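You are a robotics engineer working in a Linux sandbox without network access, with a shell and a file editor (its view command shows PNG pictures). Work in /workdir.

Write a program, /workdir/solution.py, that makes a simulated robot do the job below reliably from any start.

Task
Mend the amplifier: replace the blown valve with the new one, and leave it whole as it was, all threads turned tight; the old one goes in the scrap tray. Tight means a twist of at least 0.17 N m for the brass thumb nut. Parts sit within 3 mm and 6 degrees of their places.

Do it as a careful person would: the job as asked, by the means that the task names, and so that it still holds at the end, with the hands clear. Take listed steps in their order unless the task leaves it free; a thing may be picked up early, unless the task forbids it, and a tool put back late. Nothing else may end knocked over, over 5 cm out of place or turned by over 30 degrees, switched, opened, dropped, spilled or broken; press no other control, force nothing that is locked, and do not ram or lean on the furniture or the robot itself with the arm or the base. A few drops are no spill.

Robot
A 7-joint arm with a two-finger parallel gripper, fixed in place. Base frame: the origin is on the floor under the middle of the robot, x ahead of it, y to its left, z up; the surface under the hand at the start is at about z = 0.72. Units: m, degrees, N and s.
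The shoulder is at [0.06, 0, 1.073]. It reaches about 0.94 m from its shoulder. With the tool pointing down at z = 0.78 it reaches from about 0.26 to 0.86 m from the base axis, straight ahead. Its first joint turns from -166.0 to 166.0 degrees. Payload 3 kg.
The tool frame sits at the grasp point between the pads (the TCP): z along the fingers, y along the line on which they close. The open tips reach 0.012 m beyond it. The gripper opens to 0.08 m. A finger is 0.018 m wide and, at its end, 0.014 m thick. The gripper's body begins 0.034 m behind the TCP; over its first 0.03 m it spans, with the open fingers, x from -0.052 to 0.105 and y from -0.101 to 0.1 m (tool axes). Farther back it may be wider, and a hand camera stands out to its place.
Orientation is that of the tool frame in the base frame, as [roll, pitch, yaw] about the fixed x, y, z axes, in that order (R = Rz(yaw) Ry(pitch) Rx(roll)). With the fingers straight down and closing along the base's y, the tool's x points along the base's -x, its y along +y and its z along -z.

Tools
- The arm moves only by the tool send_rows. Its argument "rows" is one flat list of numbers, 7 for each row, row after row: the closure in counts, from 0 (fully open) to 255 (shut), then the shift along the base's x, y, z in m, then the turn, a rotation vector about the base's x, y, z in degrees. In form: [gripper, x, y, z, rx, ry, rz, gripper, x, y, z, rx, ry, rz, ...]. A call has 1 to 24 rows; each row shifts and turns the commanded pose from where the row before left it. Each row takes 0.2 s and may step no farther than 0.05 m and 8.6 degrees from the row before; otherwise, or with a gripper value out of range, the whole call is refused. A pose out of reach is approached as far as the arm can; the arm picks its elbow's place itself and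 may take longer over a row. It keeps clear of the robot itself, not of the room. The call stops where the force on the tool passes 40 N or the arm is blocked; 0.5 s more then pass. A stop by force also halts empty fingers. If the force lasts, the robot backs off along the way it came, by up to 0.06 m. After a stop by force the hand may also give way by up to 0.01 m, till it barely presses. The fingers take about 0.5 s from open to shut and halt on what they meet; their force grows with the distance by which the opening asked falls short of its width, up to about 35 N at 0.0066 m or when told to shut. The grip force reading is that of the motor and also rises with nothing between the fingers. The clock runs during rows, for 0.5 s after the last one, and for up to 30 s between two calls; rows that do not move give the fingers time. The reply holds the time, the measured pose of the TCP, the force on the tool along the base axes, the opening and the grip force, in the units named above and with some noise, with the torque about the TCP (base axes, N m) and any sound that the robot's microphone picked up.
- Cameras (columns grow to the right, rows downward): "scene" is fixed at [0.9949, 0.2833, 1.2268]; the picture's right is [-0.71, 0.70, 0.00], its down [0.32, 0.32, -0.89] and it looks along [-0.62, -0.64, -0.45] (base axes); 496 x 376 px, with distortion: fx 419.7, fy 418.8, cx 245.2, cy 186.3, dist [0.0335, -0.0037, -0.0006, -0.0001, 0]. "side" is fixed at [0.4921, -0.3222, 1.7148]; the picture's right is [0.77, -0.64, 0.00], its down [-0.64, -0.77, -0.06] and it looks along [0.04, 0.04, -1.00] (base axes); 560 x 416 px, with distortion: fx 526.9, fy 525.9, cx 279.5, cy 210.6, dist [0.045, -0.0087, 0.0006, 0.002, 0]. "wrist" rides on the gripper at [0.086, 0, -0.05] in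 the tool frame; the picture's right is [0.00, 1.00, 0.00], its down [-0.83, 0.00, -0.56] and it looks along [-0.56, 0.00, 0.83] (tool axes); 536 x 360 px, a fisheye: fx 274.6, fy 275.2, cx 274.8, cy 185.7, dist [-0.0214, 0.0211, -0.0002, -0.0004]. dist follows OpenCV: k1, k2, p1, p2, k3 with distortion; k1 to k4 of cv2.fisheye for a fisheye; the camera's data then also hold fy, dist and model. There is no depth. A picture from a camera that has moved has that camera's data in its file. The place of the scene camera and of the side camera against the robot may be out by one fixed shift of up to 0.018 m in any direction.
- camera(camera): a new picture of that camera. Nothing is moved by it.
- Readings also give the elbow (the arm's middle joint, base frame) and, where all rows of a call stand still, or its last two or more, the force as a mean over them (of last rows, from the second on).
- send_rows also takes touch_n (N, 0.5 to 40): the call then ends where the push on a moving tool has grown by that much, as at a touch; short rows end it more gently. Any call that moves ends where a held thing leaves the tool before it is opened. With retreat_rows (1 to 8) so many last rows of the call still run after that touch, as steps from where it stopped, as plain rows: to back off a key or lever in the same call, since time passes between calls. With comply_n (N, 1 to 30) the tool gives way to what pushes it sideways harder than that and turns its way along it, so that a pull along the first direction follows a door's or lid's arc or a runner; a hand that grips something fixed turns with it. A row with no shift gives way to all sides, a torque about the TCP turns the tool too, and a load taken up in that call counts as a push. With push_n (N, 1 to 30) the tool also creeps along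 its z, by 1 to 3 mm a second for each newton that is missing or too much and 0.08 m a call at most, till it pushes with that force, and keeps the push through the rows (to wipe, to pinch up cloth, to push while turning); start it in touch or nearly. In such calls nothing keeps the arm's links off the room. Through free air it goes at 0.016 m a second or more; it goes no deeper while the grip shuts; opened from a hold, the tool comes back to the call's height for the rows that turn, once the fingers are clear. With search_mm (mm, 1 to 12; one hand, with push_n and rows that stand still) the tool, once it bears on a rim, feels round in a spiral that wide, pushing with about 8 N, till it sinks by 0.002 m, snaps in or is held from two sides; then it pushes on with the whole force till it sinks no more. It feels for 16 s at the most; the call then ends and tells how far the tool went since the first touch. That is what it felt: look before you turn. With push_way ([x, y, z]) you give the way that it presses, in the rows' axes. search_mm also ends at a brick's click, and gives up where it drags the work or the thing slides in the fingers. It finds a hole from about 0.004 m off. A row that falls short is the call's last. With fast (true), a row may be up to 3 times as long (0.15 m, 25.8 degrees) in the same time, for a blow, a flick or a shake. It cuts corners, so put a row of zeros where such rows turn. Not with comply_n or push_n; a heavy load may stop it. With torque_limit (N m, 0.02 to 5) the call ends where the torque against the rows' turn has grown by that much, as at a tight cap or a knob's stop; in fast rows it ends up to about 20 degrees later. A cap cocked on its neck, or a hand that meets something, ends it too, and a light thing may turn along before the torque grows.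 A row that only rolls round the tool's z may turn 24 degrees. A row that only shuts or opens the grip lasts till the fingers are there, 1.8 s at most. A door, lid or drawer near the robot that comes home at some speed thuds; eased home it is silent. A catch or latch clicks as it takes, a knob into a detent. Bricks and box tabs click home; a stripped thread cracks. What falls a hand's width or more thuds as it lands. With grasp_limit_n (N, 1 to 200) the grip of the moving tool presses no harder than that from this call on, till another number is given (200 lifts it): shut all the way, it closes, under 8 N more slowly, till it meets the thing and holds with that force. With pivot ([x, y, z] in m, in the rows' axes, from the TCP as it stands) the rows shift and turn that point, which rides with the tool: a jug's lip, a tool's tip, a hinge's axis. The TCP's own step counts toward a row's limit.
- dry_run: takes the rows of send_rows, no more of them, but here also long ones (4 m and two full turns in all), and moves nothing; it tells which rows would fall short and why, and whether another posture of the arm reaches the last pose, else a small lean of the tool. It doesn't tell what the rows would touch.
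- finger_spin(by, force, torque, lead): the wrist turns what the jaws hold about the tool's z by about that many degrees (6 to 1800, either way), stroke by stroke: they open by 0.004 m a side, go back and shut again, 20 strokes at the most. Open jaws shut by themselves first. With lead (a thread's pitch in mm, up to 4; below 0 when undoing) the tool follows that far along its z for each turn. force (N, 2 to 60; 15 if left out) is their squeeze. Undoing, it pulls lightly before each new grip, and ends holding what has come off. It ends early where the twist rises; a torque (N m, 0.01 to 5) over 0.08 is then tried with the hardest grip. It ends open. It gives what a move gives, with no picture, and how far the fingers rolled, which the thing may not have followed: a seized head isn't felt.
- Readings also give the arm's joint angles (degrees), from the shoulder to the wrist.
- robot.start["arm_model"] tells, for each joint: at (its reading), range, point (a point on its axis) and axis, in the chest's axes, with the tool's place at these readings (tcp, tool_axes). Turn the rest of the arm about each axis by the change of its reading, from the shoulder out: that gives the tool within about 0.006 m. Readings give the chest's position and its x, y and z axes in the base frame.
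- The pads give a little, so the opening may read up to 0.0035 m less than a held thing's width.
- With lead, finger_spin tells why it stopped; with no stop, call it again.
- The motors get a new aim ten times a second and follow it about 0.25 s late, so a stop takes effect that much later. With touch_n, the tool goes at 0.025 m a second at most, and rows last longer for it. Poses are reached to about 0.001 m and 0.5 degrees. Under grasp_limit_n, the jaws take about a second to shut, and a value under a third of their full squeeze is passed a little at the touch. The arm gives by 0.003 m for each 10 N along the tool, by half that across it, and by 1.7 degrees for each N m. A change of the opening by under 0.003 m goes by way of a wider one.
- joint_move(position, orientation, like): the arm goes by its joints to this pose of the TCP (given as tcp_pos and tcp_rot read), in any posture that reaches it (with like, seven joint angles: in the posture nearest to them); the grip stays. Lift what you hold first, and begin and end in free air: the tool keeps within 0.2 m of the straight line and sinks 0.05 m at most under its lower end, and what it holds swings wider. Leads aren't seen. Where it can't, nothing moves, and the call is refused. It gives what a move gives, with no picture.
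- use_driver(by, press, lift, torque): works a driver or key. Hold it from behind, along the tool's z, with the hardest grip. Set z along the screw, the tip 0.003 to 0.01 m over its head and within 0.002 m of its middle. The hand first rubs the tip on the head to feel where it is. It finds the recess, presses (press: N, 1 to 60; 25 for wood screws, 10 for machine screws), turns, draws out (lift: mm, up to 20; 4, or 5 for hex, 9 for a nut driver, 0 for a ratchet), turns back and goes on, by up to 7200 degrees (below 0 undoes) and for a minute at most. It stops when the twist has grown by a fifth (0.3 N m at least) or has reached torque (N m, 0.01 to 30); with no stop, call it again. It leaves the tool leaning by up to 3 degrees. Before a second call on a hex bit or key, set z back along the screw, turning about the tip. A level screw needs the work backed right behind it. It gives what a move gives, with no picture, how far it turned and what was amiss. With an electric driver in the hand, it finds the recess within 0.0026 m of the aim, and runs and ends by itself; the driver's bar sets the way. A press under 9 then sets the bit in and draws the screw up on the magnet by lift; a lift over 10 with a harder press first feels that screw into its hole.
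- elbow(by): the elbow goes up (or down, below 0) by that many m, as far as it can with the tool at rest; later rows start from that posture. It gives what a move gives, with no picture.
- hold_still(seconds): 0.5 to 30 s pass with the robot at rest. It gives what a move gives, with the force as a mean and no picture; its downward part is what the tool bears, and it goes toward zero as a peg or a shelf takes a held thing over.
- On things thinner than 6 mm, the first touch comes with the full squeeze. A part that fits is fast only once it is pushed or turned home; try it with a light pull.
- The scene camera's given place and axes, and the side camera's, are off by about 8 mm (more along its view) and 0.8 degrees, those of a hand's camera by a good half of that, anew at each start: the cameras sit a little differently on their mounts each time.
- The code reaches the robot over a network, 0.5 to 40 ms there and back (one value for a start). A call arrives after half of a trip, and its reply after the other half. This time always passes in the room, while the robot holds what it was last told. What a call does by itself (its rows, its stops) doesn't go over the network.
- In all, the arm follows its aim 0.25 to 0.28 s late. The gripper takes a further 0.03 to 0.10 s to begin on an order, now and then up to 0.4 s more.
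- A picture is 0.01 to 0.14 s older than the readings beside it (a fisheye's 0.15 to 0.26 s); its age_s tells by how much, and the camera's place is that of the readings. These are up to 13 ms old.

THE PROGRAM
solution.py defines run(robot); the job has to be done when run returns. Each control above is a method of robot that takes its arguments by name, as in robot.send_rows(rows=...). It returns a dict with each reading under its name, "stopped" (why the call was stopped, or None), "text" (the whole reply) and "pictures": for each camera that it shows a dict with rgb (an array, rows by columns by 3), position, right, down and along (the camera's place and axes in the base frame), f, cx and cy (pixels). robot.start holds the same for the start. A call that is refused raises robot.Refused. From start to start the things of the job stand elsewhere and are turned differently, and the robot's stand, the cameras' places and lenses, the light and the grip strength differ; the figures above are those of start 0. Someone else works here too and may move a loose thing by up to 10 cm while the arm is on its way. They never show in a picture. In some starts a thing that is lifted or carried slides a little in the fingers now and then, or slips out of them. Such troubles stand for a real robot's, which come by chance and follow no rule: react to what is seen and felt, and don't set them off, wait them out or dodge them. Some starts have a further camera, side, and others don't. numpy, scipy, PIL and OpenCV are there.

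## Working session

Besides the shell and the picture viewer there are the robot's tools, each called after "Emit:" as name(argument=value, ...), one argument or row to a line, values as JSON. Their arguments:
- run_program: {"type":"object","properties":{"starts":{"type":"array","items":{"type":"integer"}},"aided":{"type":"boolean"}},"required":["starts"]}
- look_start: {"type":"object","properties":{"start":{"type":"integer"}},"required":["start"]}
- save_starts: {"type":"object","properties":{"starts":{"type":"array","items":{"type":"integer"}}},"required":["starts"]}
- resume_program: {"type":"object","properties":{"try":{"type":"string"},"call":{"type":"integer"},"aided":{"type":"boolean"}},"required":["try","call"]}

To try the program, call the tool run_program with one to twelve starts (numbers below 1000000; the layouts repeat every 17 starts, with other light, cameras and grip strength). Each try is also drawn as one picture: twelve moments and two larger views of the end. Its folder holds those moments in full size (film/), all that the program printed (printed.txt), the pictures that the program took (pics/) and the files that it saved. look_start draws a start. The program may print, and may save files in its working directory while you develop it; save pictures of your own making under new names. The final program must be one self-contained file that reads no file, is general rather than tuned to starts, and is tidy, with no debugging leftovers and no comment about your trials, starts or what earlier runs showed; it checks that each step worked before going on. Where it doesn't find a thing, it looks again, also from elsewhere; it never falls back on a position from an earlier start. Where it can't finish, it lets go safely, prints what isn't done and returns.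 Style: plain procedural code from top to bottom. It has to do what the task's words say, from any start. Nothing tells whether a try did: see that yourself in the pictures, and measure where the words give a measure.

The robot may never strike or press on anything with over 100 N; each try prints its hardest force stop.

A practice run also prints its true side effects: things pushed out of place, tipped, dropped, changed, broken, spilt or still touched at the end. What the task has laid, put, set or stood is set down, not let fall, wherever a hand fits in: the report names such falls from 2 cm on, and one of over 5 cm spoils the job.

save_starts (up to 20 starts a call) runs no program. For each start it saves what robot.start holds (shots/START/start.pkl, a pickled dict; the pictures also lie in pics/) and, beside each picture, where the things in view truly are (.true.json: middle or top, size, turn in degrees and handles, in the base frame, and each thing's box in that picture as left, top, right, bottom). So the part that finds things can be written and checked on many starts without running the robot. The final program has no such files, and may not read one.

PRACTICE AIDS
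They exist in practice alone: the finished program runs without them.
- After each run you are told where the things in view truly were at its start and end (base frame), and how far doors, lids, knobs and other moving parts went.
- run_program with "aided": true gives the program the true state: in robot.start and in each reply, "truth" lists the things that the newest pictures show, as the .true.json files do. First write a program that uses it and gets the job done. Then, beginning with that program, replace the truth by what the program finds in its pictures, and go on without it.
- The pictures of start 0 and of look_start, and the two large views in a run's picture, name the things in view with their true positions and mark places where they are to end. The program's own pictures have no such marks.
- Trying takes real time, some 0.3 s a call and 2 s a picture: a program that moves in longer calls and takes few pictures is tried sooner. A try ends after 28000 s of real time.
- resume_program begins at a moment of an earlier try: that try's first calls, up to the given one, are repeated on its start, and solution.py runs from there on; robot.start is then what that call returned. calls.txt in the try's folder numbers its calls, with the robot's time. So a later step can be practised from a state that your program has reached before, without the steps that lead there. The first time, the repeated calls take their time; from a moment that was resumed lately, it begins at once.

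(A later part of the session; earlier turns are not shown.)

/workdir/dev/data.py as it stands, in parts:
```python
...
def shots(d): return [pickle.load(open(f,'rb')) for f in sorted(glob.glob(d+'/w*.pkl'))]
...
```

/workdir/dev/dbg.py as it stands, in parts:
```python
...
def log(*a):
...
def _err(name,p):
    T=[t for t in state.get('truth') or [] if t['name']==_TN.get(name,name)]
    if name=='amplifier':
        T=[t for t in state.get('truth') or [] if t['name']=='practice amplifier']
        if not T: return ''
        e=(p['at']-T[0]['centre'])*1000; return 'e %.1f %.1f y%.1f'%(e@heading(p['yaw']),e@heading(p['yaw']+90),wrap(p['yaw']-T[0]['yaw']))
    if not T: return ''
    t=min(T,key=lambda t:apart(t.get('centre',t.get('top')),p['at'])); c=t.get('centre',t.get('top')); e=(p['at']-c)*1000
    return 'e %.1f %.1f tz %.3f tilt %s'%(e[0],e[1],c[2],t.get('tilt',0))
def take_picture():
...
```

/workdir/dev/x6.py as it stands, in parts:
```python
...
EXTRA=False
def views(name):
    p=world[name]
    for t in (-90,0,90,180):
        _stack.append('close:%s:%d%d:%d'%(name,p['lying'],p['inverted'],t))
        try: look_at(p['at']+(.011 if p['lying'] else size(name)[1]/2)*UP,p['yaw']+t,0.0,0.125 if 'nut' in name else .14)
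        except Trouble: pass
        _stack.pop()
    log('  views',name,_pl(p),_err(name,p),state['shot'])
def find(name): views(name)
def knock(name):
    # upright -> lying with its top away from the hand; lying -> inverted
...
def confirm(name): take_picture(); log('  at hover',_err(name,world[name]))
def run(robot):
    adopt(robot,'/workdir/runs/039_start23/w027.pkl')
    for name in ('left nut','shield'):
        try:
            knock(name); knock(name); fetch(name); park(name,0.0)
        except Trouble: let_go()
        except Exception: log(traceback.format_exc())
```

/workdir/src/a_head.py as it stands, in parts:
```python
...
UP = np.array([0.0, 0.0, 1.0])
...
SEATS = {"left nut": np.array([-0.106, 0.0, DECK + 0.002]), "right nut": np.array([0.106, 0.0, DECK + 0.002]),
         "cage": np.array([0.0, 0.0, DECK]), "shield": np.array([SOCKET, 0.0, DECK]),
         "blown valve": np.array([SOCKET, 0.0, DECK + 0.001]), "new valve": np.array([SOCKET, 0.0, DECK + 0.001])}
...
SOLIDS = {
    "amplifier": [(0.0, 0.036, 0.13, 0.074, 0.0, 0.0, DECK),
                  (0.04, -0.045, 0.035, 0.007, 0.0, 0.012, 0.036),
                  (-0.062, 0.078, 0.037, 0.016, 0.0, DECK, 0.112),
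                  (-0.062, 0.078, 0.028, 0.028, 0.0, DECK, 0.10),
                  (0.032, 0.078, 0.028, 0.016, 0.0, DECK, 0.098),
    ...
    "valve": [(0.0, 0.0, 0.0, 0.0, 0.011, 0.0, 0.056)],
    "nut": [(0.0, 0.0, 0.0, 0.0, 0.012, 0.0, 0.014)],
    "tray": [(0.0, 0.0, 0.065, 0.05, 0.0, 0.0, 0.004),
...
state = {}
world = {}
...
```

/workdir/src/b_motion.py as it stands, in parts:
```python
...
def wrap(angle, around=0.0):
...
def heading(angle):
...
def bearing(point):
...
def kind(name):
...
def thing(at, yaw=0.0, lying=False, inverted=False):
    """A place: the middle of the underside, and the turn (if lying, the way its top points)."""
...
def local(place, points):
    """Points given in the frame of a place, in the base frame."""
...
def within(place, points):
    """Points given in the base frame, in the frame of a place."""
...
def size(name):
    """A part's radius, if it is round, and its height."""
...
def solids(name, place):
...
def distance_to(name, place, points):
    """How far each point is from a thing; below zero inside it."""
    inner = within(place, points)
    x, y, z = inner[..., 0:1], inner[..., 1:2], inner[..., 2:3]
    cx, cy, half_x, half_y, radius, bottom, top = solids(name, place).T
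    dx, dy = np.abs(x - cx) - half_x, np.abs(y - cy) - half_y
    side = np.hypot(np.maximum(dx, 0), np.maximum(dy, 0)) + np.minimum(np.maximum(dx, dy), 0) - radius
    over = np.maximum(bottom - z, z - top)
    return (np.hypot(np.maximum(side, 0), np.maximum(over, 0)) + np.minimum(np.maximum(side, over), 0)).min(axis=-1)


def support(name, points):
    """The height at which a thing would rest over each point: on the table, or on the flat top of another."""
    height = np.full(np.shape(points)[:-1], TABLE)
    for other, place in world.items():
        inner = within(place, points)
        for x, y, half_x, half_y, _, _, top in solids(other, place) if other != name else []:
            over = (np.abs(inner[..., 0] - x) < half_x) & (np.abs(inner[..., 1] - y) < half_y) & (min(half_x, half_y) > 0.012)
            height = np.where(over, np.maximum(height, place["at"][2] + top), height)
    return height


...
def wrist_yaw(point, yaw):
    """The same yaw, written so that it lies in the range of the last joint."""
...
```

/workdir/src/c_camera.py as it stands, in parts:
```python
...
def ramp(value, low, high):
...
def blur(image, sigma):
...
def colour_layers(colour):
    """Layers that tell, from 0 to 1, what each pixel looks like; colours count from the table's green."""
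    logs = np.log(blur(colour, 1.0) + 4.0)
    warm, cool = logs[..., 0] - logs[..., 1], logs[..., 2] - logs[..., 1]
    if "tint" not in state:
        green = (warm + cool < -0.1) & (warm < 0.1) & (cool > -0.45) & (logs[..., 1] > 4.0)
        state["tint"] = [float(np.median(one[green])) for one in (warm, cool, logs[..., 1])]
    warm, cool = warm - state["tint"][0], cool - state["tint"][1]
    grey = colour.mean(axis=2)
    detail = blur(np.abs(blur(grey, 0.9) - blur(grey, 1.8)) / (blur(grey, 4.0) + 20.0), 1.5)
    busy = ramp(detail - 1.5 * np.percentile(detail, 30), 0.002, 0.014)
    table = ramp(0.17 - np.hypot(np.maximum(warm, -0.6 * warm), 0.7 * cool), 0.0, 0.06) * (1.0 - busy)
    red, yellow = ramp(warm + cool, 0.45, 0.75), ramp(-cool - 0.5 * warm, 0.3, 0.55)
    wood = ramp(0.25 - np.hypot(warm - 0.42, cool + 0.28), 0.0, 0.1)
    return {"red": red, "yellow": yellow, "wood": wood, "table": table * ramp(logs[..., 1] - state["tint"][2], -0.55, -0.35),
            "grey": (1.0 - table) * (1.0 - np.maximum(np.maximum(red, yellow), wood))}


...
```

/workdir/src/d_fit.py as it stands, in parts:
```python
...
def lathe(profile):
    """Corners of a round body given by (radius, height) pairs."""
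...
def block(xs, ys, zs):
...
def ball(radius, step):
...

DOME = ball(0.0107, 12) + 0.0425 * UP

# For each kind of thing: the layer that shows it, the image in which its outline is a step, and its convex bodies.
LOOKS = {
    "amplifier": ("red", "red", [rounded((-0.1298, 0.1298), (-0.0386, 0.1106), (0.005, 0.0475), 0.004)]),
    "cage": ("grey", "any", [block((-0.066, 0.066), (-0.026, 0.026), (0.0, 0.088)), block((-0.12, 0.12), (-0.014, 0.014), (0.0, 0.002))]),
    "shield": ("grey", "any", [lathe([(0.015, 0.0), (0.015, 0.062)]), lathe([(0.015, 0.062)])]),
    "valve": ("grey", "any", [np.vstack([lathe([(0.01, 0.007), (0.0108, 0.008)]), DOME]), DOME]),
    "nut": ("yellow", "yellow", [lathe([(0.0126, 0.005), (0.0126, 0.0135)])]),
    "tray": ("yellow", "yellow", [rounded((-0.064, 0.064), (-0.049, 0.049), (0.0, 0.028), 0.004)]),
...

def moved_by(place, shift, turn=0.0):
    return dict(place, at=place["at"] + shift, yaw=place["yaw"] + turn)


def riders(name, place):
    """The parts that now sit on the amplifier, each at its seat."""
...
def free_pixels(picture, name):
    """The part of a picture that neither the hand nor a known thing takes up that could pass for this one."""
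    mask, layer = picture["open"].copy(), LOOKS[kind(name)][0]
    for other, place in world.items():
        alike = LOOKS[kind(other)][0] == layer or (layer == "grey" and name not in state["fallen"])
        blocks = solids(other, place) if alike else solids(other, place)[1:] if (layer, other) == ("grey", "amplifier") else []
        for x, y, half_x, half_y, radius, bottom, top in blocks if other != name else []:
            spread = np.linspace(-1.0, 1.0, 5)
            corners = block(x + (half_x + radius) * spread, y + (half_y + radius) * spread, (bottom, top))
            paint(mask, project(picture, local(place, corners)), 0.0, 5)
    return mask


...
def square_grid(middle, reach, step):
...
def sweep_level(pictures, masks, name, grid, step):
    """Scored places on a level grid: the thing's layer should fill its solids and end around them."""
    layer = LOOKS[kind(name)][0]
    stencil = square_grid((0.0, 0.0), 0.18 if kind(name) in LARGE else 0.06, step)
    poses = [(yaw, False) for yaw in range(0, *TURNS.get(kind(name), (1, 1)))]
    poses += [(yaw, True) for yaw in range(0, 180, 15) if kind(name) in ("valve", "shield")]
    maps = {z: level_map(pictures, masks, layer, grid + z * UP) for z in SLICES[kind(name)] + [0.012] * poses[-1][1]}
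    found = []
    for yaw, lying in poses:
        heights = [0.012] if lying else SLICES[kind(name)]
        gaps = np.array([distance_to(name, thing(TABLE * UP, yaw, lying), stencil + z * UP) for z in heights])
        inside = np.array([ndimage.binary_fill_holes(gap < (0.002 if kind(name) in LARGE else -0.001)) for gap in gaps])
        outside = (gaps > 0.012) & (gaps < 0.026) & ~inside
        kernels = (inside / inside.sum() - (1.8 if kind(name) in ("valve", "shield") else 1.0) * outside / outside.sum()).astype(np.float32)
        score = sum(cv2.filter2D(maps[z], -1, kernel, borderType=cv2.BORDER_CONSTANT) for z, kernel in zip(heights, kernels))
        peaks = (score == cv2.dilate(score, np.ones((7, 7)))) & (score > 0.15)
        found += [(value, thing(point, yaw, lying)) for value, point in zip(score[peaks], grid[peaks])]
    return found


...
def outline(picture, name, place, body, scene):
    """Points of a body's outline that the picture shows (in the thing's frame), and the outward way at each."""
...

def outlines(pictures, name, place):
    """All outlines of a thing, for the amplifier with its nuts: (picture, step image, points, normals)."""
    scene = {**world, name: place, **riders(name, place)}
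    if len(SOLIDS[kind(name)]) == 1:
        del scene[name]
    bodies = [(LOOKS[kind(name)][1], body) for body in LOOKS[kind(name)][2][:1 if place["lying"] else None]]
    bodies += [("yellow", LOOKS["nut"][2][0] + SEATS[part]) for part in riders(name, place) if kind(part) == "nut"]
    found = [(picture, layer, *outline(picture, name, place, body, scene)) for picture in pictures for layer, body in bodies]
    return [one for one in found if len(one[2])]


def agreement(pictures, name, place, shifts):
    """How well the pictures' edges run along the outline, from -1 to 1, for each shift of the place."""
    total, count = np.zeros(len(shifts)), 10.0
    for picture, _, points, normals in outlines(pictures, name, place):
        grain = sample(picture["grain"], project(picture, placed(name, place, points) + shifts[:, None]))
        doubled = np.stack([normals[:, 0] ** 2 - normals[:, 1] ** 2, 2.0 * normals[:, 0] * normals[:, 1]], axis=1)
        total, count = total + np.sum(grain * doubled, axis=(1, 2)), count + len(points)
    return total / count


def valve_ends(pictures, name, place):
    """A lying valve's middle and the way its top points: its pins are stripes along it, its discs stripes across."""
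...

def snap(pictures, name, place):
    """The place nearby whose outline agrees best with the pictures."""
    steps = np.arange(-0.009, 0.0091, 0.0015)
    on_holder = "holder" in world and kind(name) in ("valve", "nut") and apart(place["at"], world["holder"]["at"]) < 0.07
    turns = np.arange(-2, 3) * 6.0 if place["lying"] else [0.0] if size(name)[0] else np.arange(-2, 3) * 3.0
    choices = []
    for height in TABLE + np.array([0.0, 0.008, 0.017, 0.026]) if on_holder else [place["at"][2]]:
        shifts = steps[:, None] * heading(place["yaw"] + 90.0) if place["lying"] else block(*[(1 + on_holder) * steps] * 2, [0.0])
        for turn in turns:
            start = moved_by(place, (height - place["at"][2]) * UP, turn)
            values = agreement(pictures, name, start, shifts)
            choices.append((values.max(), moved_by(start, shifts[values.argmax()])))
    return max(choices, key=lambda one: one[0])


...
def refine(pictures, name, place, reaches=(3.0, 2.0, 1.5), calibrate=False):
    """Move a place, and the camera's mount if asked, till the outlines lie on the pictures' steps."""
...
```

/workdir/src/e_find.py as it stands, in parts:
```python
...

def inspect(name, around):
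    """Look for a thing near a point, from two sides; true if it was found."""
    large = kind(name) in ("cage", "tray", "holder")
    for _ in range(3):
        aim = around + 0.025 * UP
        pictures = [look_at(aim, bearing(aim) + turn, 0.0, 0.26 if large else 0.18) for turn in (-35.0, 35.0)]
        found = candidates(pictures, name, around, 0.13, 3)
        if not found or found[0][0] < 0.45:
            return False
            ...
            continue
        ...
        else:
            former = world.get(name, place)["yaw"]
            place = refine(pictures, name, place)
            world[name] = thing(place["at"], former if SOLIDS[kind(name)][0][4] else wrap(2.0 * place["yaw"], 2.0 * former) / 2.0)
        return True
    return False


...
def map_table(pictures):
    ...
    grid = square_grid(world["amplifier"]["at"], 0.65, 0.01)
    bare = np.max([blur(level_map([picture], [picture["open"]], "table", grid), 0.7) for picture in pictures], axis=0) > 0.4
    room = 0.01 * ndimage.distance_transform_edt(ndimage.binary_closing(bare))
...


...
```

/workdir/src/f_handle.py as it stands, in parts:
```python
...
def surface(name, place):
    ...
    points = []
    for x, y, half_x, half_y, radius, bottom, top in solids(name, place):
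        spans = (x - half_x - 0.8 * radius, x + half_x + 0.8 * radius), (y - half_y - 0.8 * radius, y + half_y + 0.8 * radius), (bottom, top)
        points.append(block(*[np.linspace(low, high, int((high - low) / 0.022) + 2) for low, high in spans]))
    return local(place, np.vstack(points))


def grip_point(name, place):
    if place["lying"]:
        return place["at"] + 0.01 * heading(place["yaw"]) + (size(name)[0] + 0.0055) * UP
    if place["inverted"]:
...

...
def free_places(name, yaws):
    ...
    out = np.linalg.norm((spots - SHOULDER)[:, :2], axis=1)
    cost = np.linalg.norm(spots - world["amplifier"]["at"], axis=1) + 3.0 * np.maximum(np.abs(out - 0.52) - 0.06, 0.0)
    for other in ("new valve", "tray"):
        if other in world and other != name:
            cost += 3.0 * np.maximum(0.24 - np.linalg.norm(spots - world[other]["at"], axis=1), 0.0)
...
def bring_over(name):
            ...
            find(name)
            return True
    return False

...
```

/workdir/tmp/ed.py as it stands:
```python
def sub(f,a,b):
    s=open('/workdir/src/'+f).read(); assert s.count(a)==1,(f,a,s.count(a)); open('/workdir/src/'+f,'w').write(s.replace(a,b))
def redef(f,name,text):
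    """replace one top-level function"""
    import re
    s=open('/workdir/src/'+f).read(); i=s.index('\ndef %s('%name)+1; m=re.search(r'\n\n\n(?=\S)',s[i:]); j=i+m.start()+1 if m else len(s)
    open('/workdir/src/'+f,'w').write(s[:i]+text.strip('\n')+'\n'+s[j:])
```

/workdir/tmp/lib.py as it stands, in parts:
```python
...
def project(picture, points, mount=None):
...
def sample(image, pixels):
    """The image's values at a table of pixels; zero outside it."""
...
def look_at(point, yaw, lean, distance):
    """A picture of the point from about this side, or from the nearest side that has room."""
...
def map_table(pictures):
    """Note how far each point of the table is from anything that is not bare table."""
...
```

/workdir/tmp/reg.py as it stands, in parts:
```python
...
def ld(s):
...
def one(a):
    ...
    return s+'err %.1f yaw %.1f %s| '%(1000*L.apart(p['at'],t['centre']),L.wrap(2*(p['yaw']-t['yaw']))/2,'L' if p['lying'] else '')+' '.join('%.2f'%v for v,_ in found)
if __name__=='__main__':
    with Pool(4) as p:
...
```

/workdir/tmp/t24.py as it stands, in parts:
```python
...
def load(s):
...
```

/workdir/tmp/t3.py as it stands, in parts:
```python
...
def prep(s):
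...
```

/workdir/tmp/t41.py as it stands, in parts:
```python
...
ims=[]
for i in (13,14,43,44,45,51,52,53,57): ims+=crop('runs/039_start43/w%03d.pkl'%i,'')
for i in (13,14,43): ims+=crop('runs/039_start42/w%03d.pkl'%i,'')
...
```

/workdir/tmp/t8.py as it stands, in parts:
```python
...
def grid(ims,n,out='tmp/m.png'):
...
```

```bash
cd /workdir; cat > tmp/t43.py <<'E'
import sys; sys.path.insert(0,'tmp')
from reg import *
d='runs/039_start23'; S=shots(d); ld(S[10]); keep=dict(L.world)
Ps=[]
for s in S[1:7]:
    Ps.append(prep(s))
L.map_table(Ps); grid,room=L.state['table']
out=[]
for P in Ps[:3]:
    im=P['rgb'][:,:,::-1].copy()
    for p in L.project(P,grid[room>.042][::1]): cv2.circle(im,(int(p[0]),int(p[1])),0,(255,0,0),-1)
    for q in ((.534,-.084,.72),(.635,-.104,.72)):
        p=L.project(P,np.array(q)); cv2.circle(im,(int(p[0]),int(p[1])),4,(0,0,255),1)
    out.append(im)
out.append(cv2.imread('runs/041_start23/w001.png'))
cv2.imwrite('tmp/m.png',np.vstack([np.hstack(out[:2]),np.hstack(out[2:])]))
E
python3 tmp/t43.py
```

```text
(no output)
```

View /workdir/tmp/m.png

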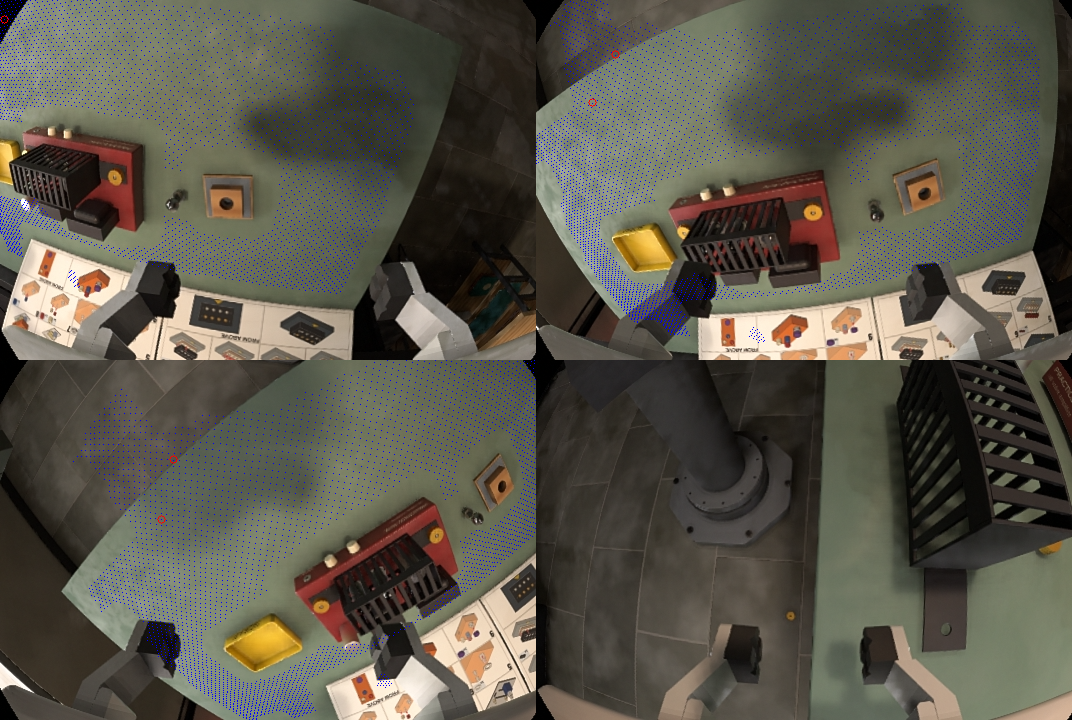

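```bash
cd /workdir; cat > tmp/t44.py <<'E'
import sys; sys.path.insert(0,'tmp')
from reg import *
import os
def surveys():
    seen={}
    for d in sorted(glob.glob('runs/03[4679]_start*')+glob.glob('runs/0[4-9][2-9]_start*')):
        if os.path.exists(d+'/w007.pkl'): seen[num(d)]=d
    return [seen[k] for k in sorted(seen)]
def get(d):
    S=[pickle.load(open(d+'/w%03d.pkl'%i,'rb')) for i in range(8)]; ld(S[7]); L.state.pop('tint'); prep(S[0])
    return [prep(s) for s in S[1:7]]
def ortho(Ps,grid):
    tot=0;w=0
    for P in Ps[:3]:
        px=L.project(P,grid); m=L.sample(P['open'],px)[...,None]; tot=tot+m*L.sample(P['rgb'].astype(np.float32),px); w=w+m
    return tot/np.maximum(w,1e-3)
def tile(d):
    Ps=get(d); L.map_table(Ps); grid,room=L.state['table']
    g=L.square_grid(L.world['amplifier']['at'],.65,.005); im=ortho(Ps,g); im=np.clip(im*110/np.percentile(im,70),0,255).astype(np.uint8)[:,:,::-1].copy()
    for c in cv2.findContours(cv2.resize((room>.025).astype(np.uint8),im.shape[:2],interpolation=0),cv2.RETR_LIST,1)[0]: cv2.polylines(im,[c],True,(255,0,0))
    cv2.polylines(im,[((L.state['rim'][:,0]-g[0,0,:2])/.005).astype(np.int32)[:,::-1].copy()],True,(0,0,255))
    cv2.putText(im,str(num(d)),(3,14),0,.5,(0,255,255)); return im
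if __name__=='__main__':
    with Pool(2) as p: ims=p.map(tile,surveys())
    while len(ims)%6: ims.append(ims[0]*0)
    cv2.imwrite('tmp/m.png',np.vstack([np.hstack(ims[i:i+6]) for i in range(0,len(ims),6)]))
E
time python3 tmp/t44.py
```

```text
real	0m4.262s
user	0m6.346s
sys	0m1.276s
```

View /workdir/tmp/m.png

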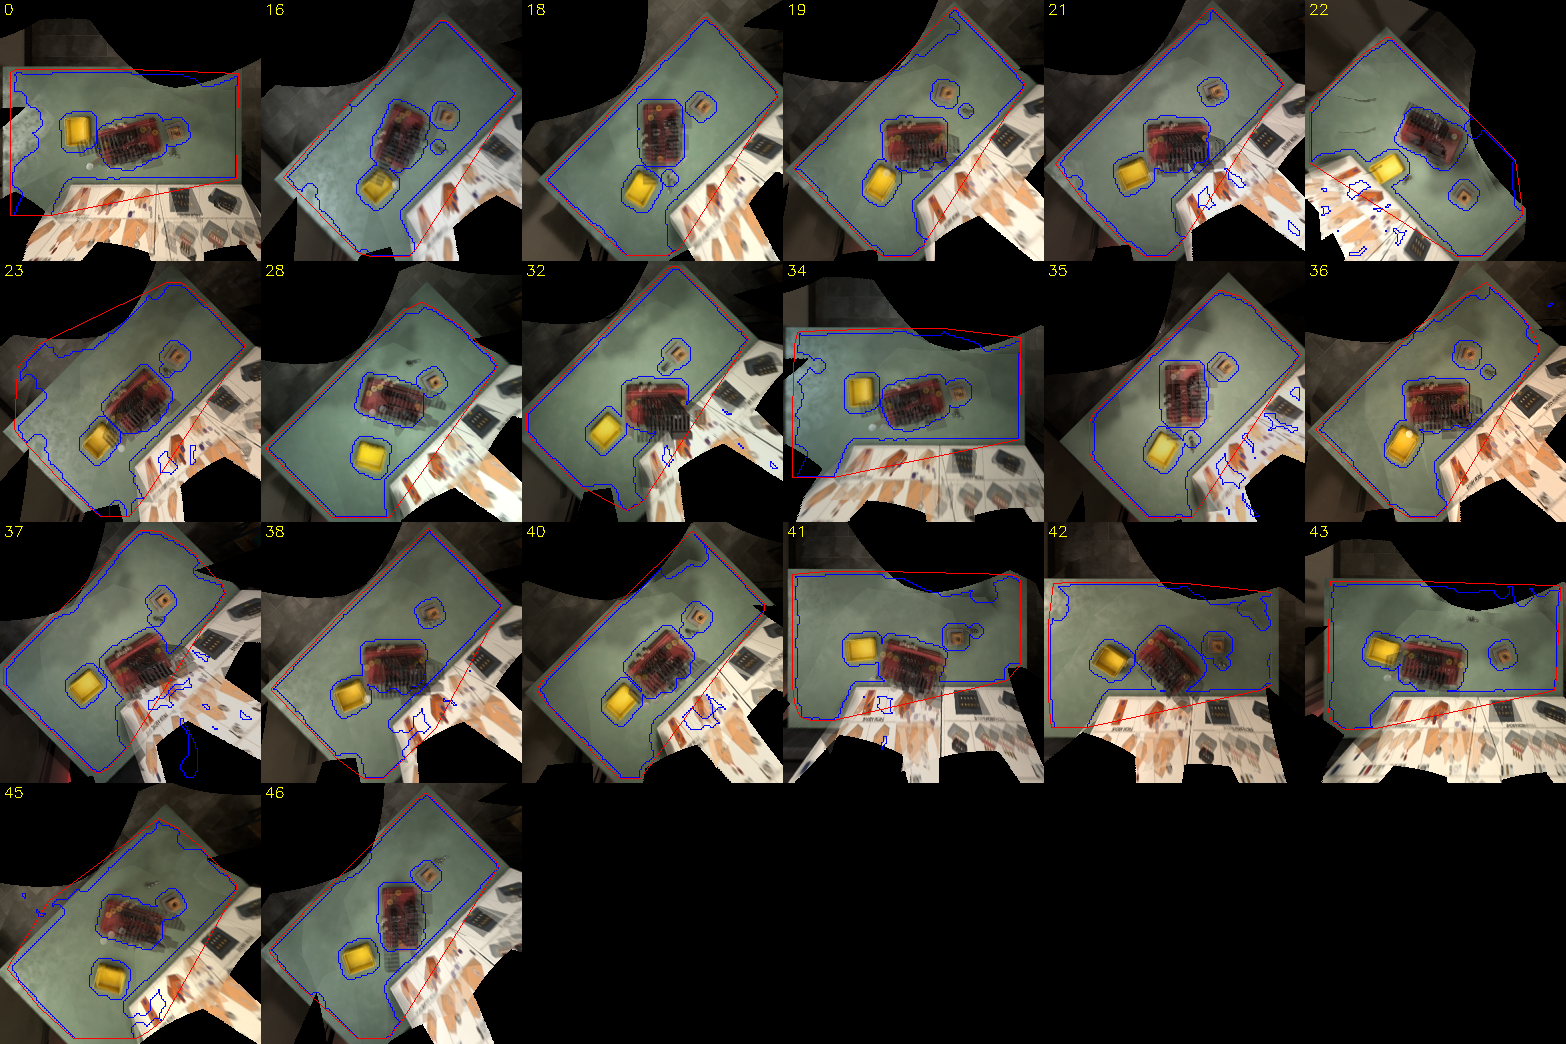

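```bash
cd /workdir; python3 - <<'E'
import sys; sys.path.insert(0,'tmp')
from ed import *
sub('c_camera.py','''    return {"red": red, "yellow": yellow, "wood": wood, "table": table * ramp(logs[..., 1] - state["tint"][2], -0.55, -0.35),
''','''    bare = table * ramp(logs[..., 1] - state["tint"][2], -0.55, -0.35) * (1.0 - ramp(blur(warm + cool, 1.5), 0.06, 0.12))
    return {"red": red, "yellow": yellow, "wood": wood, "bare": bare,
''')
sub('e_find.py','[picture["open"]], "table", grid)','[picture["open"]], "bare", grid)')
E
time python3 tmp/t44.py
```

```text
real	0m3.988s
user	0m5.988s
sys	0m1.178s
```

View /workdir/tmp/m.png

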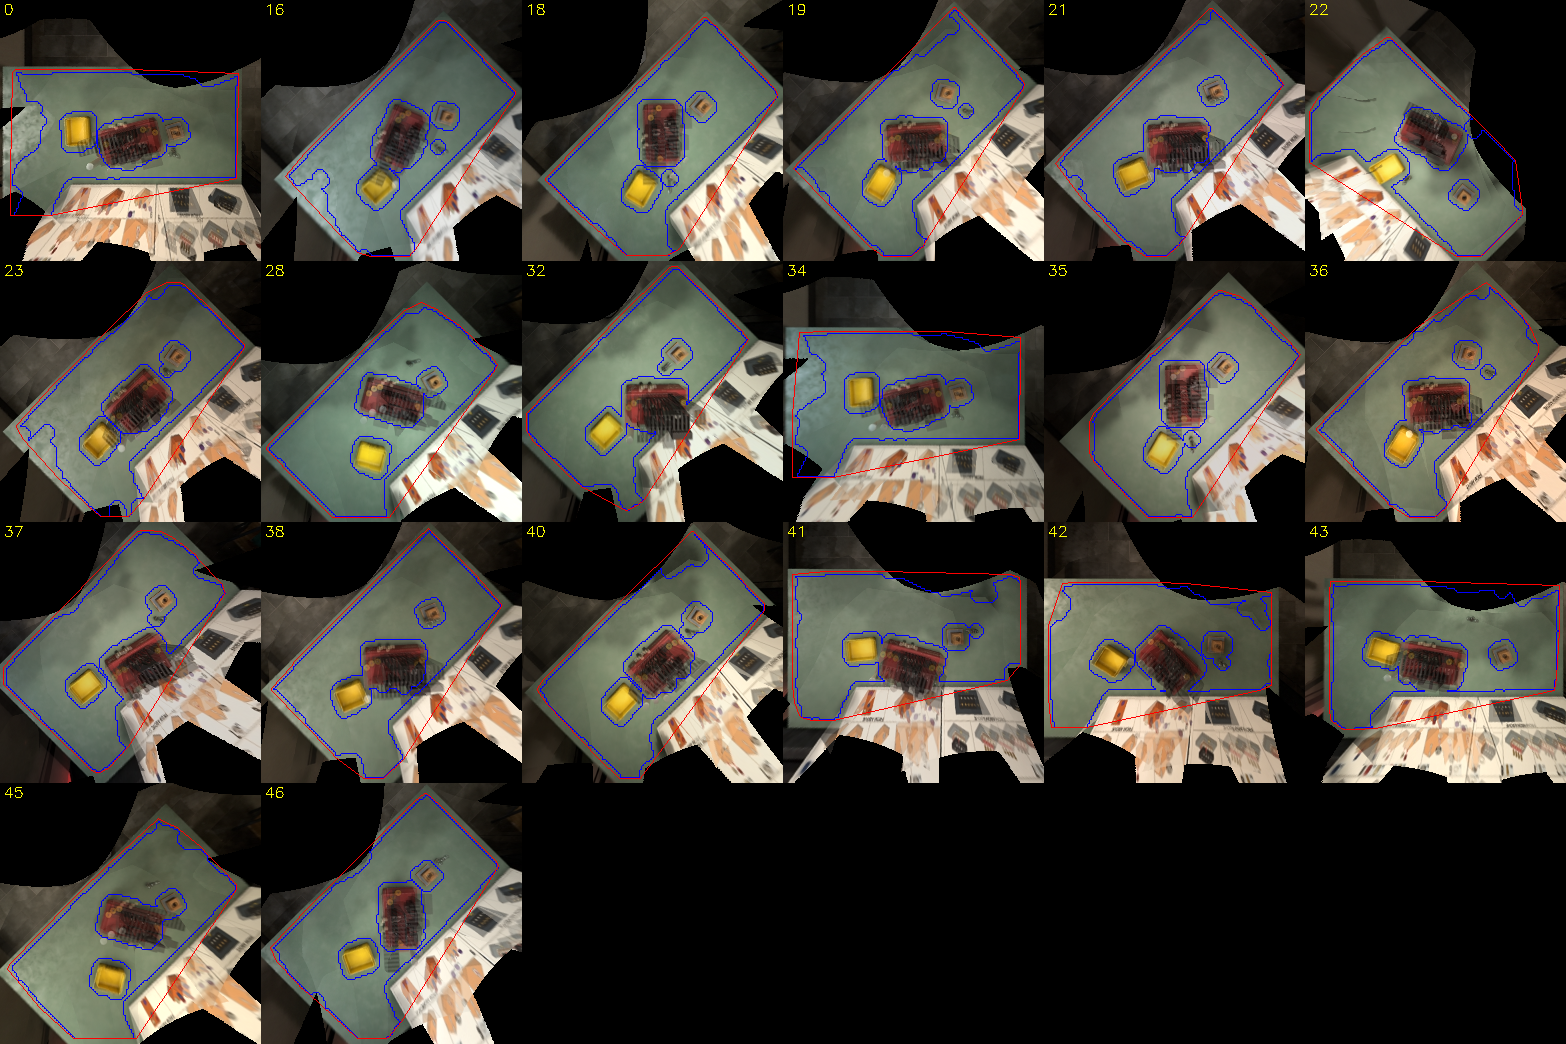

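```bash
cd /workdir; cat > tmp/t45.py <<'E'
import sys; sys.path.insert(0,'tmp')
from reg import *
ims=[]
for f in sorted(glob.glob(sys.argv[1]+'/w*.pkl')):
    s=pickle.load(open(f,'rb'))
    if 'close' not in s['tag']: continue
    P=ld(s); name=s['tag'].split('close:')[1].split(':')[0]; p=L.world[name]
    u,v=L.project(P,p['at']+(.015 if p['lying'] else L.size(name)[1]/2)*L.UP).astype(int); r=100 if name=='shield' else 50
    im=cv2.getRectSubPix(P['rgb'][:,:,::-1].copy(),(2*r,2*r),(float(u),float(v))); im=cv2.resize(im,(260,260),interpolation=cv2.INTER_CUBIC)
    cv2.putText(im,f[-8:-4]+s['tag'].split(name)[-1],(2,12),0,.45,(0,255,255)); ims.append(im)
while len(ims)%4: ims.append(ims[0]*0)
cv2.imwrite('tmp/m.png',np.vstack([np.hstack(ims[i:i+4]) for i in range(0,len(ims),4)]))
E
python3 tmp/t45.py runs/041_start23
```

```text
(no output)
```

View /workdir/tmp/m.png

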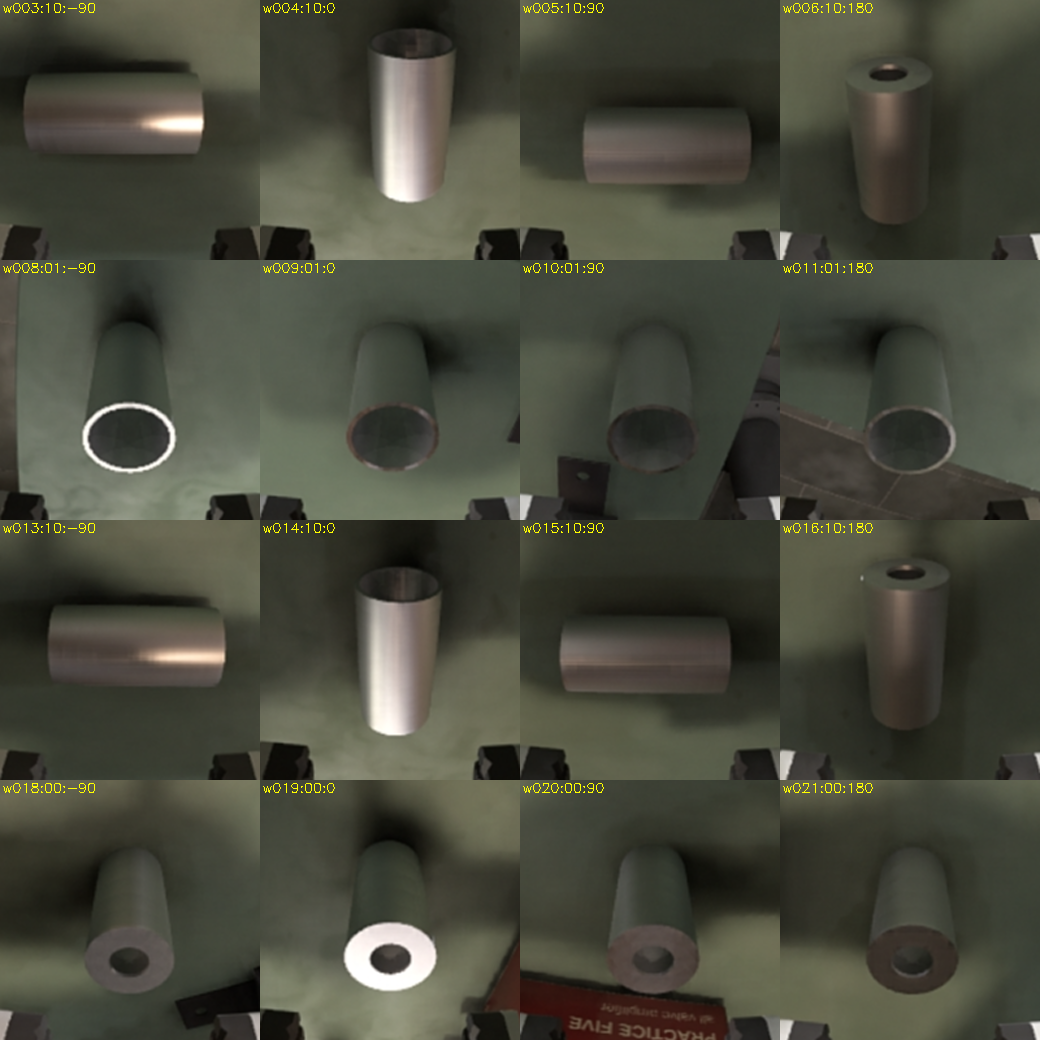

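```bash
cd /workdir; cp -r src tmp/src_2300; python3 - <<'E'
import sys; sys.path.insert(0,'tmp')
from ed import *
B='b_motion.py'; D='d_fit.py'; EF='e_find.py'; F='f_handle.py'
redef(B,'solids','''
def own_frame(name, place):
    """Origin and axes of the frame in which a thing stands upright on its foot."""
    radius, height = size(name)
    along, across = heading(place["yaw"]), heading(place["yaw"] + 90.0)
    if place["lying"]:
        return place["at"] - height / 2 * along + radius * UP, np.array([-UP, across, along])
    if place["inverted"]:
        return place["at"] + height * UP, np.array([-along, across, -UP])
    return place["at"], np.array([along, across, UP])


def placed(name, place, points):
    """Points given in a thing's own frame, in the base frame."""
    origin, axes = own_frame(name, place)
    return origin + points @ axes


def moved_by(place, shift, turn=0.0):
    return dict(place, at=place["at"] + shift, yaw=place["yaw"] + turn)
''')
sub(B,'''    inner = within(place, points)
    x, y, z = inner[..., 0:1]''','''    origin, axes = own_frame(name, place)
    inner = (points - origin) @ axes.T
    x, y, z = inner[..., 0:1]''')
sub(B,'= solids(name, place).T','= np.array(SOLIDS[kind(name)]).T')
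sub(B,'in solids(other, place) if other != name','in SOLIDS[kind(other)] if other != name')
for n in ('placed','moved_by'):
    redef(D,n,'@@'); s=open('src/'+D).read().replace('@@\n\n\n',''); open('src/'+D,'w').write(s)
sub(D,'blocks = solids(other, place) if alike else solids(other, place)[1:] if','blocks = SOLIDS[kind(other)] if alike else SOLIDS[other][1:] if')
sub(D,'project(picture, local(place, corners))','project(picture, placed(other, place, corners))')
sub(F,'in solids(name, place):','in SOLIDS[kind(name)]:')
sub(F,'return local(place, np.vstack(points))','return placed(name, place, np.vstack(points))')
sub('a_head.py','"nut": [(0.0, 0.0, 0.0, 0.0, 0.012, 0.0, 0.014)],','"nut": [(0.0, 0.0, 0.0, 0.0, 0.012, 0.0045, 0.014), (0.0, 0.0, 0.0, 0.0, 0.006, 0.0, 0.0045)],')
sub(D,'lathe([(0.015, 0.062)])]),','lathe([(0.015, 0.062)]), lathe([(0.015, 0.0)])]),')
sub(D,'[lathe([(0.0126, 0.005), (0.0126, 0.0135)])]),','[lathe([(0.0126, 0.005), (0.0126, 0.0135)]), lathe([(0.0065, 0.0), (0.0065, 0.0045)])]),')
sub(D,'DOME = ball(0.0107, 12) + 0.0425 * UP\n','DOME = ball(0.0107, 12) + 0.0425 * UP\nSHIELD_HOLE = lathe([(0.0063, 0.062)])\n')
sub(D,'''range(0, 180, 15) if kind(name) in ("valve", "shield")]''','''range(0, 180, 15) if size(name)[0]]''')
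redef(D,'outlines','''
def outlines(pictures, name, place, only=None):
    """All outlines of a thing, for the amplifier with its nuts, or only one body's: (picture, step image, points, normals)."""
    scene = {**world, name: place, **riders(name, place)}
    _, step_image, own = LOOKS[kind(name)]
    if kind(name) == "valve":
        del scene[name]
        own = own[:1] if place["lying"] else own
    bodies = [(step_image, body) for body in (own if only is None else [only])]
    bodies += [("yellow", LOOKS["nut"][2][0] + SEATS[part]) for part in riders(name, place) if kind(part) == "nut"]
    found = [(picture, layer, *outline(picture, name, place, body, scene)) for picture in pictures for layer, body in bodies]
    return [one for one in found if len(one[2])]
''')
sub(D,'def agreement(pictures, name, place, shifts):','def agreement(pictures, name, place, shifts, only=None):')
sub(D,'''in outlines(pictures, name, place):
        grain''','''in outlines(pictures, name, place, only):
        grain''')
sub(D,'''heading(place["yaw"] + 90.0) if place["lying"] else block(''','''heading(place["yaw"] + 90.0) if place["lying"] and kind(name) == "valve" else block(''')
sub(D,'''def snap(pictures, name, place):''','''def shield_ends(pictures, name, place):
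    """Which way a shield's top is: that end has a small hole in a flat face, the other is all open."""
    shifts = block(*[np.arange(-4, 5) * 0.0005] * 2, [0.0])
    holed = agreement(pictures, name, place, shifts, SHIELD_HOLE).max()
    if not place["lying"]:
        return dict(place, inverted=holed < 0.35)
    other = moved_by(place, 0.0, 180.0)
    return place if holed > agreement(pictures, name, other, shifts, SHIELD_HOLE).max() else other


def snap(pictures, name, place):''')
sub(EF,'''def inspect(name, around):''','''def posture(pictures, name, place):
    """Two more looks, from close by and from opposite sides, tell which way up a round thing is."""
    world[name] = place
    middle = place["at"] + size(name)[0] * UP if place["lying"] else place["at"] + size(name)[1] / 2 * UP
    side = bearing(middle) + 90.0 if not place["lying"] else place["yaw"] + 90.0 * (kind(name) == "valve")
    sides = sorted((side, side + 180.0), key=lambda yaw: abs(wrist_yaw(middle, yaw) - state["yaw"]))
    close = [look_at(middle, yaw, 0.0, 0.125) for yaw in sides]
    if kind(name) == "valve":
        return valve_ends(close, name, snap(pictures + close, name, place)[1])
    choices = [place]
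    if kind(name) == "nut":
        choices = [thing(place["at"], inverted=inverted) for inverted in (False, True)] + [thing(place["at"], yaw, True) for yaw in range(0, 360, 30)]
    _, place = max((snap(pictures + close, name, one) for one in choices), key=lambda one: one[0])
    place = refine(pictures + close, name, place)
    return shield_ends(close, name, place) if name == "shield" else place


def inspect(name, around):''')
s=open('src/'+EF).read(); i=s.index('        if place["lying"]:\n            world[name] = place'); j=s.index('        return True\n    return False')
s=s[:i]+'''        former = world.get(name, place)["yaw"]
        place = posture(pictures, name, place) if place["lying"] or kind(name) in ("nut", "shield") else refine(pictures, name, place)
        if not place["lying"]:
            place["yaw"] = former if size(name)[0] else wrap(2.0 * place["yaw"], 2.0 * former) / 2.0
        world[name] = place
'''+s[j:]; open('src/'+EF,'w').write(s)
sub(F,'''cost = np.linalg.norm(spots - world["amplifier"]["at"], axis=1) + 3.0 * np.maximum(np.abs(out - 0.52) - 0.06, 0.0)
''','''cost = np.linalg.norm(spots - world["amplifier"]["at"], axis=1) + 3.0 * np.maximum(np.abs(out - 0.52) - 0.06, 0.0)
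    cost += 2.0 * np.maximum(0.08 - room[::2, ::2].ravel(), 0.0)
''')
E
grep -n "solids(" src/*.py; grep -n "solids(\|L\.placed" tmp/reg.py tmp/t29.py dev/dbg.py
cat > tmp/t46.py <<'E'
import sys; sys.path.insert(0,'tmp')
from reg import *
S=shots('runs/041_start23'); sh=L.block(*[np.arange(-4,5)*.0005]*2,[0.])
for idx in ((4,6),(8,10),(9,11),(14,16),(18,20),(19,21)):
    Ps=[ld(S[i]) for i in idx]; p=dict(L.world['shield']); inv=p['inverted']; p['inverted']=False
    t0=time.time(); v,q=L.snap(Ps,'shield',p); q=L.refine(Ps,'shield',q)
    T=[t for i in idx for t in S[i]['truth'] if t['name']=='valve shield']
    print(idx,'lying',p['lying'],'inv',inv,'snap %.2f'%v,'err',T and (1000*(q['at']-T[0]['centre']))[:2].round(1),'hole %.2f other %.2f'%(L.agreement(Ps,'shield',q,sh,L.SHIELD_HOLE).max(),L.agreement(Ps,'shield',L.moved_by(q,0,180),sh,L.SHIELD_HOLE).max()),'%.1fs'%(time.time()-t0))
E
python3 tmp/t46.py; python3 tmp/reg.py shield;  python3 tmp/reg.py nut | tail -32
```

```text
tmp/t29.py:6:        for p in L.project(P,L.placed(name,place,pts)): cv2.circle(im,(int(p[0]*2+.5),int(p[1]*2+.5)),1,col,-1)
(4, 6) lying True inv False snap 0.57 err [-1.2  0.3] hole 0.56 other 0.29 0.1s
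(8, 10) lying False inv True snap 0.61 err [] hole 0.03 other 0.03 0.1s
(9, 11) lying False inv True snap 0.55 err [] hole 0.10 other 0.10 0.1s
(14, 16) lying True inv False snap 0.62 err [-0.8  0.8] hole 0.53 other 0.13 0.1s
(18, 20) lying False inv False snap 0.62 err [-0.5  0.2] hole 0.43 other 0.43 0.1s
(19, 21) lying False inv False snap 0.68 err [-0.6  0.1] hole 0.53 other 0.53 0.1s
037_start22/w028 shield off 12 tilt 0 err 0.6 yaw 66.7 | 0.97 0.22 0.21 0.18
037_start28/w027 shield off 16 tilt 0 err 1.1 yaw -75.4 | 1.02 0.32 0.21 0.17
037_start28/w059 shield off 15 tilt 0 err 0.7 yaw -80.3 | 0.94 0.23 0.17 0.14
037_start28/w064 shield off 18 tilt 0 err 0.8 yaw -82.3 | 0.93 0.22 0.19 0.17
037_start28/w069 shield off 24 tilt 0 err 1.3 yaw -81.1 | 0.92 0.25 0.16 0.15
037_start28/w074 shield off 9 tilt 0 err 1.4 yaw -78.7 | 0.99 0.30 0.26 0.25 0.14
037_start28/w078 shield off 19 tilt 0 err 1.0 yaw -83.1 | 0.93 0.22 0.17 0.16
037_start32/w027 shield off 14 tilt 0 err 1.5 yaw 75.4 | 0.96 0.35 0.24 0.19 0.16 0.11
037_start32/w046 shield off 13 tilt 0 err 1.1 yaw 78.1 | 0.90 0.30 0.26 0.23 0.22 0.10
039_start18/w025 shield off 10 tilt 0 err 0.7 yaw -0.8 | 1.07 0.31 0.22 0.20
039_start19/w025 shield off 22 tilt 0 err 0.6 yaw 86.8 | 0.99 0.34 0.32 0.26
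039_start21/w025 shield off 20 tilt 0 err 1.2 yaw 82.9 | 0.96 0.32 0.19 0.17
039_start23/w025 shield off 15 tilt 0 err 1.2 yaw -89.7 | 0.96 0.28 0.22 0.18
039_start37/w025 shield off 12 tilt 0 err 1.4 yaw 57.7 | 0.99 0.33 0.22 0.13
039_start41/w027 shield off 16 tilt 0 err 1.0 yaw -79.0 | 0.91 0.30 0.23 0.23
039_start42/w025 shield off 17 tilt 0 err 0.6 yaw -46.9 | 0.99 0.31 0.29 0.24
039_start43/w025 shield off 21 tilt 0 err 1.6 yaw -77.1 | 0.95 0.29 0.22 0.18 0.11
037_start16/w013 left nut off 18 tilt 0 err 0.8 yaw -23.4 | 1.17 0.80
037_start16/w017 right nut off 18 tilt 0 err 1.0 yaw -71.1 | 1.11 0.80
037_start22/w016 left nut off 15 tilt 0 err 1.4 yaw -53.6 | 1.10 0.97
037_start22/w020 right nut off 15 tilt 0 err 0.8 yaw 0.1 | 1.08 0.96
037_start28/w013 left nut off 19 tilt 0 err 0.4 yaw -8.3 | 1.11 0.75
037_start28/w019 right nut off 16 tilt 0 err 0.4 yaw 33.5 | 1.14 0.77
037_start32/w015 left nut off 13 tilt 0 err 2.0 yaw 50.6 | 1.15 0.75
037_start32/w019 right nut off 12 tilt 0 err 0.8 yaw -71.8 | 1.16 0.73
039_start18/w013 left nut off 12 tilt 0 err 0.4 yaw 45.9 | 1.12 0.70
039_start18/w017 right nut off 9 tilt 0 err 0.1 yaw 15.7 | 1.13 0.76
039_start19/w013 left nut off 21 tilt 0 err 0.0 yaw 87.7 | 1.15 0.75
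039_start19/w017 right nut off 21 tilt 0 err 0.6 yaw -47.1 | 1.13 0.79
039_start21/w013 left nut off 19 tilt 0 err 0.4 yaw -21.5 | 1.16 0.73
039_start21/w017 right nut off 19 tilt 0 err 0.6 yaw -12.5 | 1.17 0.78
039_start23/w013 left nut off 14 tilt 0 err 1.2 yaw -75.2 | 1.16 0.80
039_start23/w017 right nut off 16 tilt 0 err 1.4 yaw -78.2 | 1.14 0.76
039_start37/w013 left nut off 12 tilt 0 err 1.0 yaw 6.8 | 1.14 0.71
039_start37/w017 right nut off 10 tilt 0 err 1.4 yaw -61.4 | 1.11 0.75
039_start41/w015 left nut off 13 tilt 0 err 0.6 yaw 41.8 | 1.16 0.77
039_start41/w019 right nut off 14 tilt 0 err 0.8 yaw 50.6 | 1.18 0.76
039_start42/w013 left nut off 20 tilt 0 err 1.1 yaw 29.2 | 1.17 0.75
039_start42/w017 right nut off 19 tilt 0 err 1.3 yaw 65.2 | 1.14 0.76
039_start42/w045 right nut off 96 tilt 0 err 2.2 yaw 64.0 | 0.90 0.58
039_start42/w047 right nut off 2 tilt 0 err 1.2 yaw 58.7 | 1.13 0.86
039_start43/w013 left nut off 19 tilt 0 err 0.6 yaw -61.4 | 1.17 0.87
039_start43/w017 right nut off 17 tilt 0 err 0.5 yaw -20.0 | 1.17 0.89
039_start43/w044 left nut off 24 tilt 180 err 3.0 yaw 19.4 | 1.12 0.75
039_start43/w049 left nut off 65 tilt 180 err 4.0 yaw 54.0 | 1.03 0.87
039_start43/w051 left nut off 2 tilt 180 err 2.5 yaw 49.5 | 1.04 0.67
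039_start43/w055 left nut off 3 tilt 180 err 2.2 yaw 49.4 | 1.06 0.73
039_start43/w059 left nut off 2 tilt 180 err 2.1 yaw 55.0 | 1.08 0.74
```

```bash
cd /workdir; python3 - <<'E'
import sys; sys.path.insert(0,'tmp')
from ed import *
sub('d_fit.py','inverted=holed < 0.35','inverted=bool(holed < 0.27)')
sub('e_find.py','''    close = [look_at(middle, yaw, 0.0, 0.125) for yaw in sides]
''','''    low = kind(name) == "nut" or (name == "shield" and place["lying"])
    close = [look_at(middle, yaw, -12.0 if low else 0.0, 0.14 if name == "shield" else 0.125) for yaw in sides]
''')
s=open('dev/x6.py').read()
s=s.replace("def find(name): views(name)\n","").replace("    views(name)\ndef confirm(name): take_picture(); log('  at hover',_err(name,world[name]))\n","    find(name)\n")
s=s.replace("for name in ('left nut','shield'):","for name in ('left nut','right nut','shield'):")
open('dev/x6.py','w').write(s)
s=open('dev/dbg.py').read()
s=s.replace("tilt %s'%(e[0],e[1],c[2],t.get('tilt',0))","tilt %s ty %s'%(e[0],e[1],c[2],t.get('tilt',0),t.get('yaw'))")
open('dev/dbg.py','w').write(s)
E
dev/build.sh dev/x6.py; tail -25 solution.py | head -12
```

```text
        _stack.pop()
    log('  views',name,_pl(p),_err(name,p),state['shot'])
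def knock(name):
    # upright -> lying with its top away from the hand; lying -> inverted
    place=world[name]; radius,height=size(name)
    if not place['lying'] and grip_yaw(name,place,ASLANT) is None:
        y=grip_yaw(name,place,0.0); grasp(name,grip_point(name,place),y,0.0); lift(name,place); state['posture']=(False,True); park(name,0.0); place=world[name]; place['inverted']=False
    if place['lying']: yaw=place['yaw']+180; point=place['at']+0.01*heading(yaw)+(radius+.0055)*UP; below=(height/2,0,radius)
    else: yaw=grip_yaw(name,place,ASLANT); place['yaw']=yaw; point=place['at']+.004*heading(yaw)+max(.016,height/2)*UP; below=(-radius,0,height/2)
    grasp(name,point,yaw,ASLANT)
    foot=state['turn'].inv().apply(local(place,below)-state['tcp'])*(1,0,1); lift(name,place)
    state.update(foot=foot,posture=(not place['lying'],place['lying']),twist=0.0 if place['lying'] else 180.0)
```

Emit:
resume_program(
  try="039_start23",
  call=240,
  aided=true,
)

```text
start 23: the program ran to its end; ended at 1231 s after 578 calls; force stops 0; side effects: none; picture: runs/042_start23/film.png
truly, at the start (base frame, m): practice amplifier middle [0.667, 0.267, 0.775], turned -46.0 degrees; valve cage middle [0.646, 0.246, 0.812], turned -46.0 degrees; tall output valve middle [0.649, 0.243, 0.807], turned -46.0 degrees; tall output valve middle [0.677, 0.215, 0.807], turned -46.0 degrees; new valve middle [0.535, 0.415, 0.748], turned 79.0 degrees; valve shield middle [0.615, 0.278, 0.799], turned -46.0 degrees; brass thumb nut middle [0.572, 0.322, 0.777], turned -46.0 degrees; brass thumb nut middle [0.72, 0.17, 0.777], turned -46.0 degrees; blown valve middle [0.615, 0.278, 0.797], turned -46.0 degrees; scrap tray top [0.871, 0.094, 0.724],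 turned -43.0 degrees; spare valve holder middle [0.468, 0.468, 0.733], turned -35.0 degrees
truly, at the end (base frame, m): practice amplifier middle [0.666, 0.266, 0.775], turned -45.0 degrees; valve cage middle [0.517, 0.055, 0.764], turned -45.0 degrees; tall output valve middle [0.648, 0.242, 0.807], turned -45.0 degrees; tall output valve middle [0.676, 0.214, 0.807], turned -45.0 degrees; new valve middle [0.535, 0.415, 0.748], turned 79.0 degrees; valve shield middle [0.535, 0.194, 0.751], turned 92.0 degrees; brass thumb nut middle [0.294, 0.395, 0.727], turned 122.0 degrees; brass thumb nut middle [0.656, 0.075, 0.727], turned -135.0 degrees; blown valve middle [0.614, 0.277, 0.797], turned -45.0 degrees; scrap tray top [0.871, 0.094, 0.724], turned -43.0 degrees; spare valve holder middle [0.468, 0.468, 0.733], turned -35.0 degrees; scrap tray middle [0.871, 0.094, 0.734], turned -43.0 degrees
```

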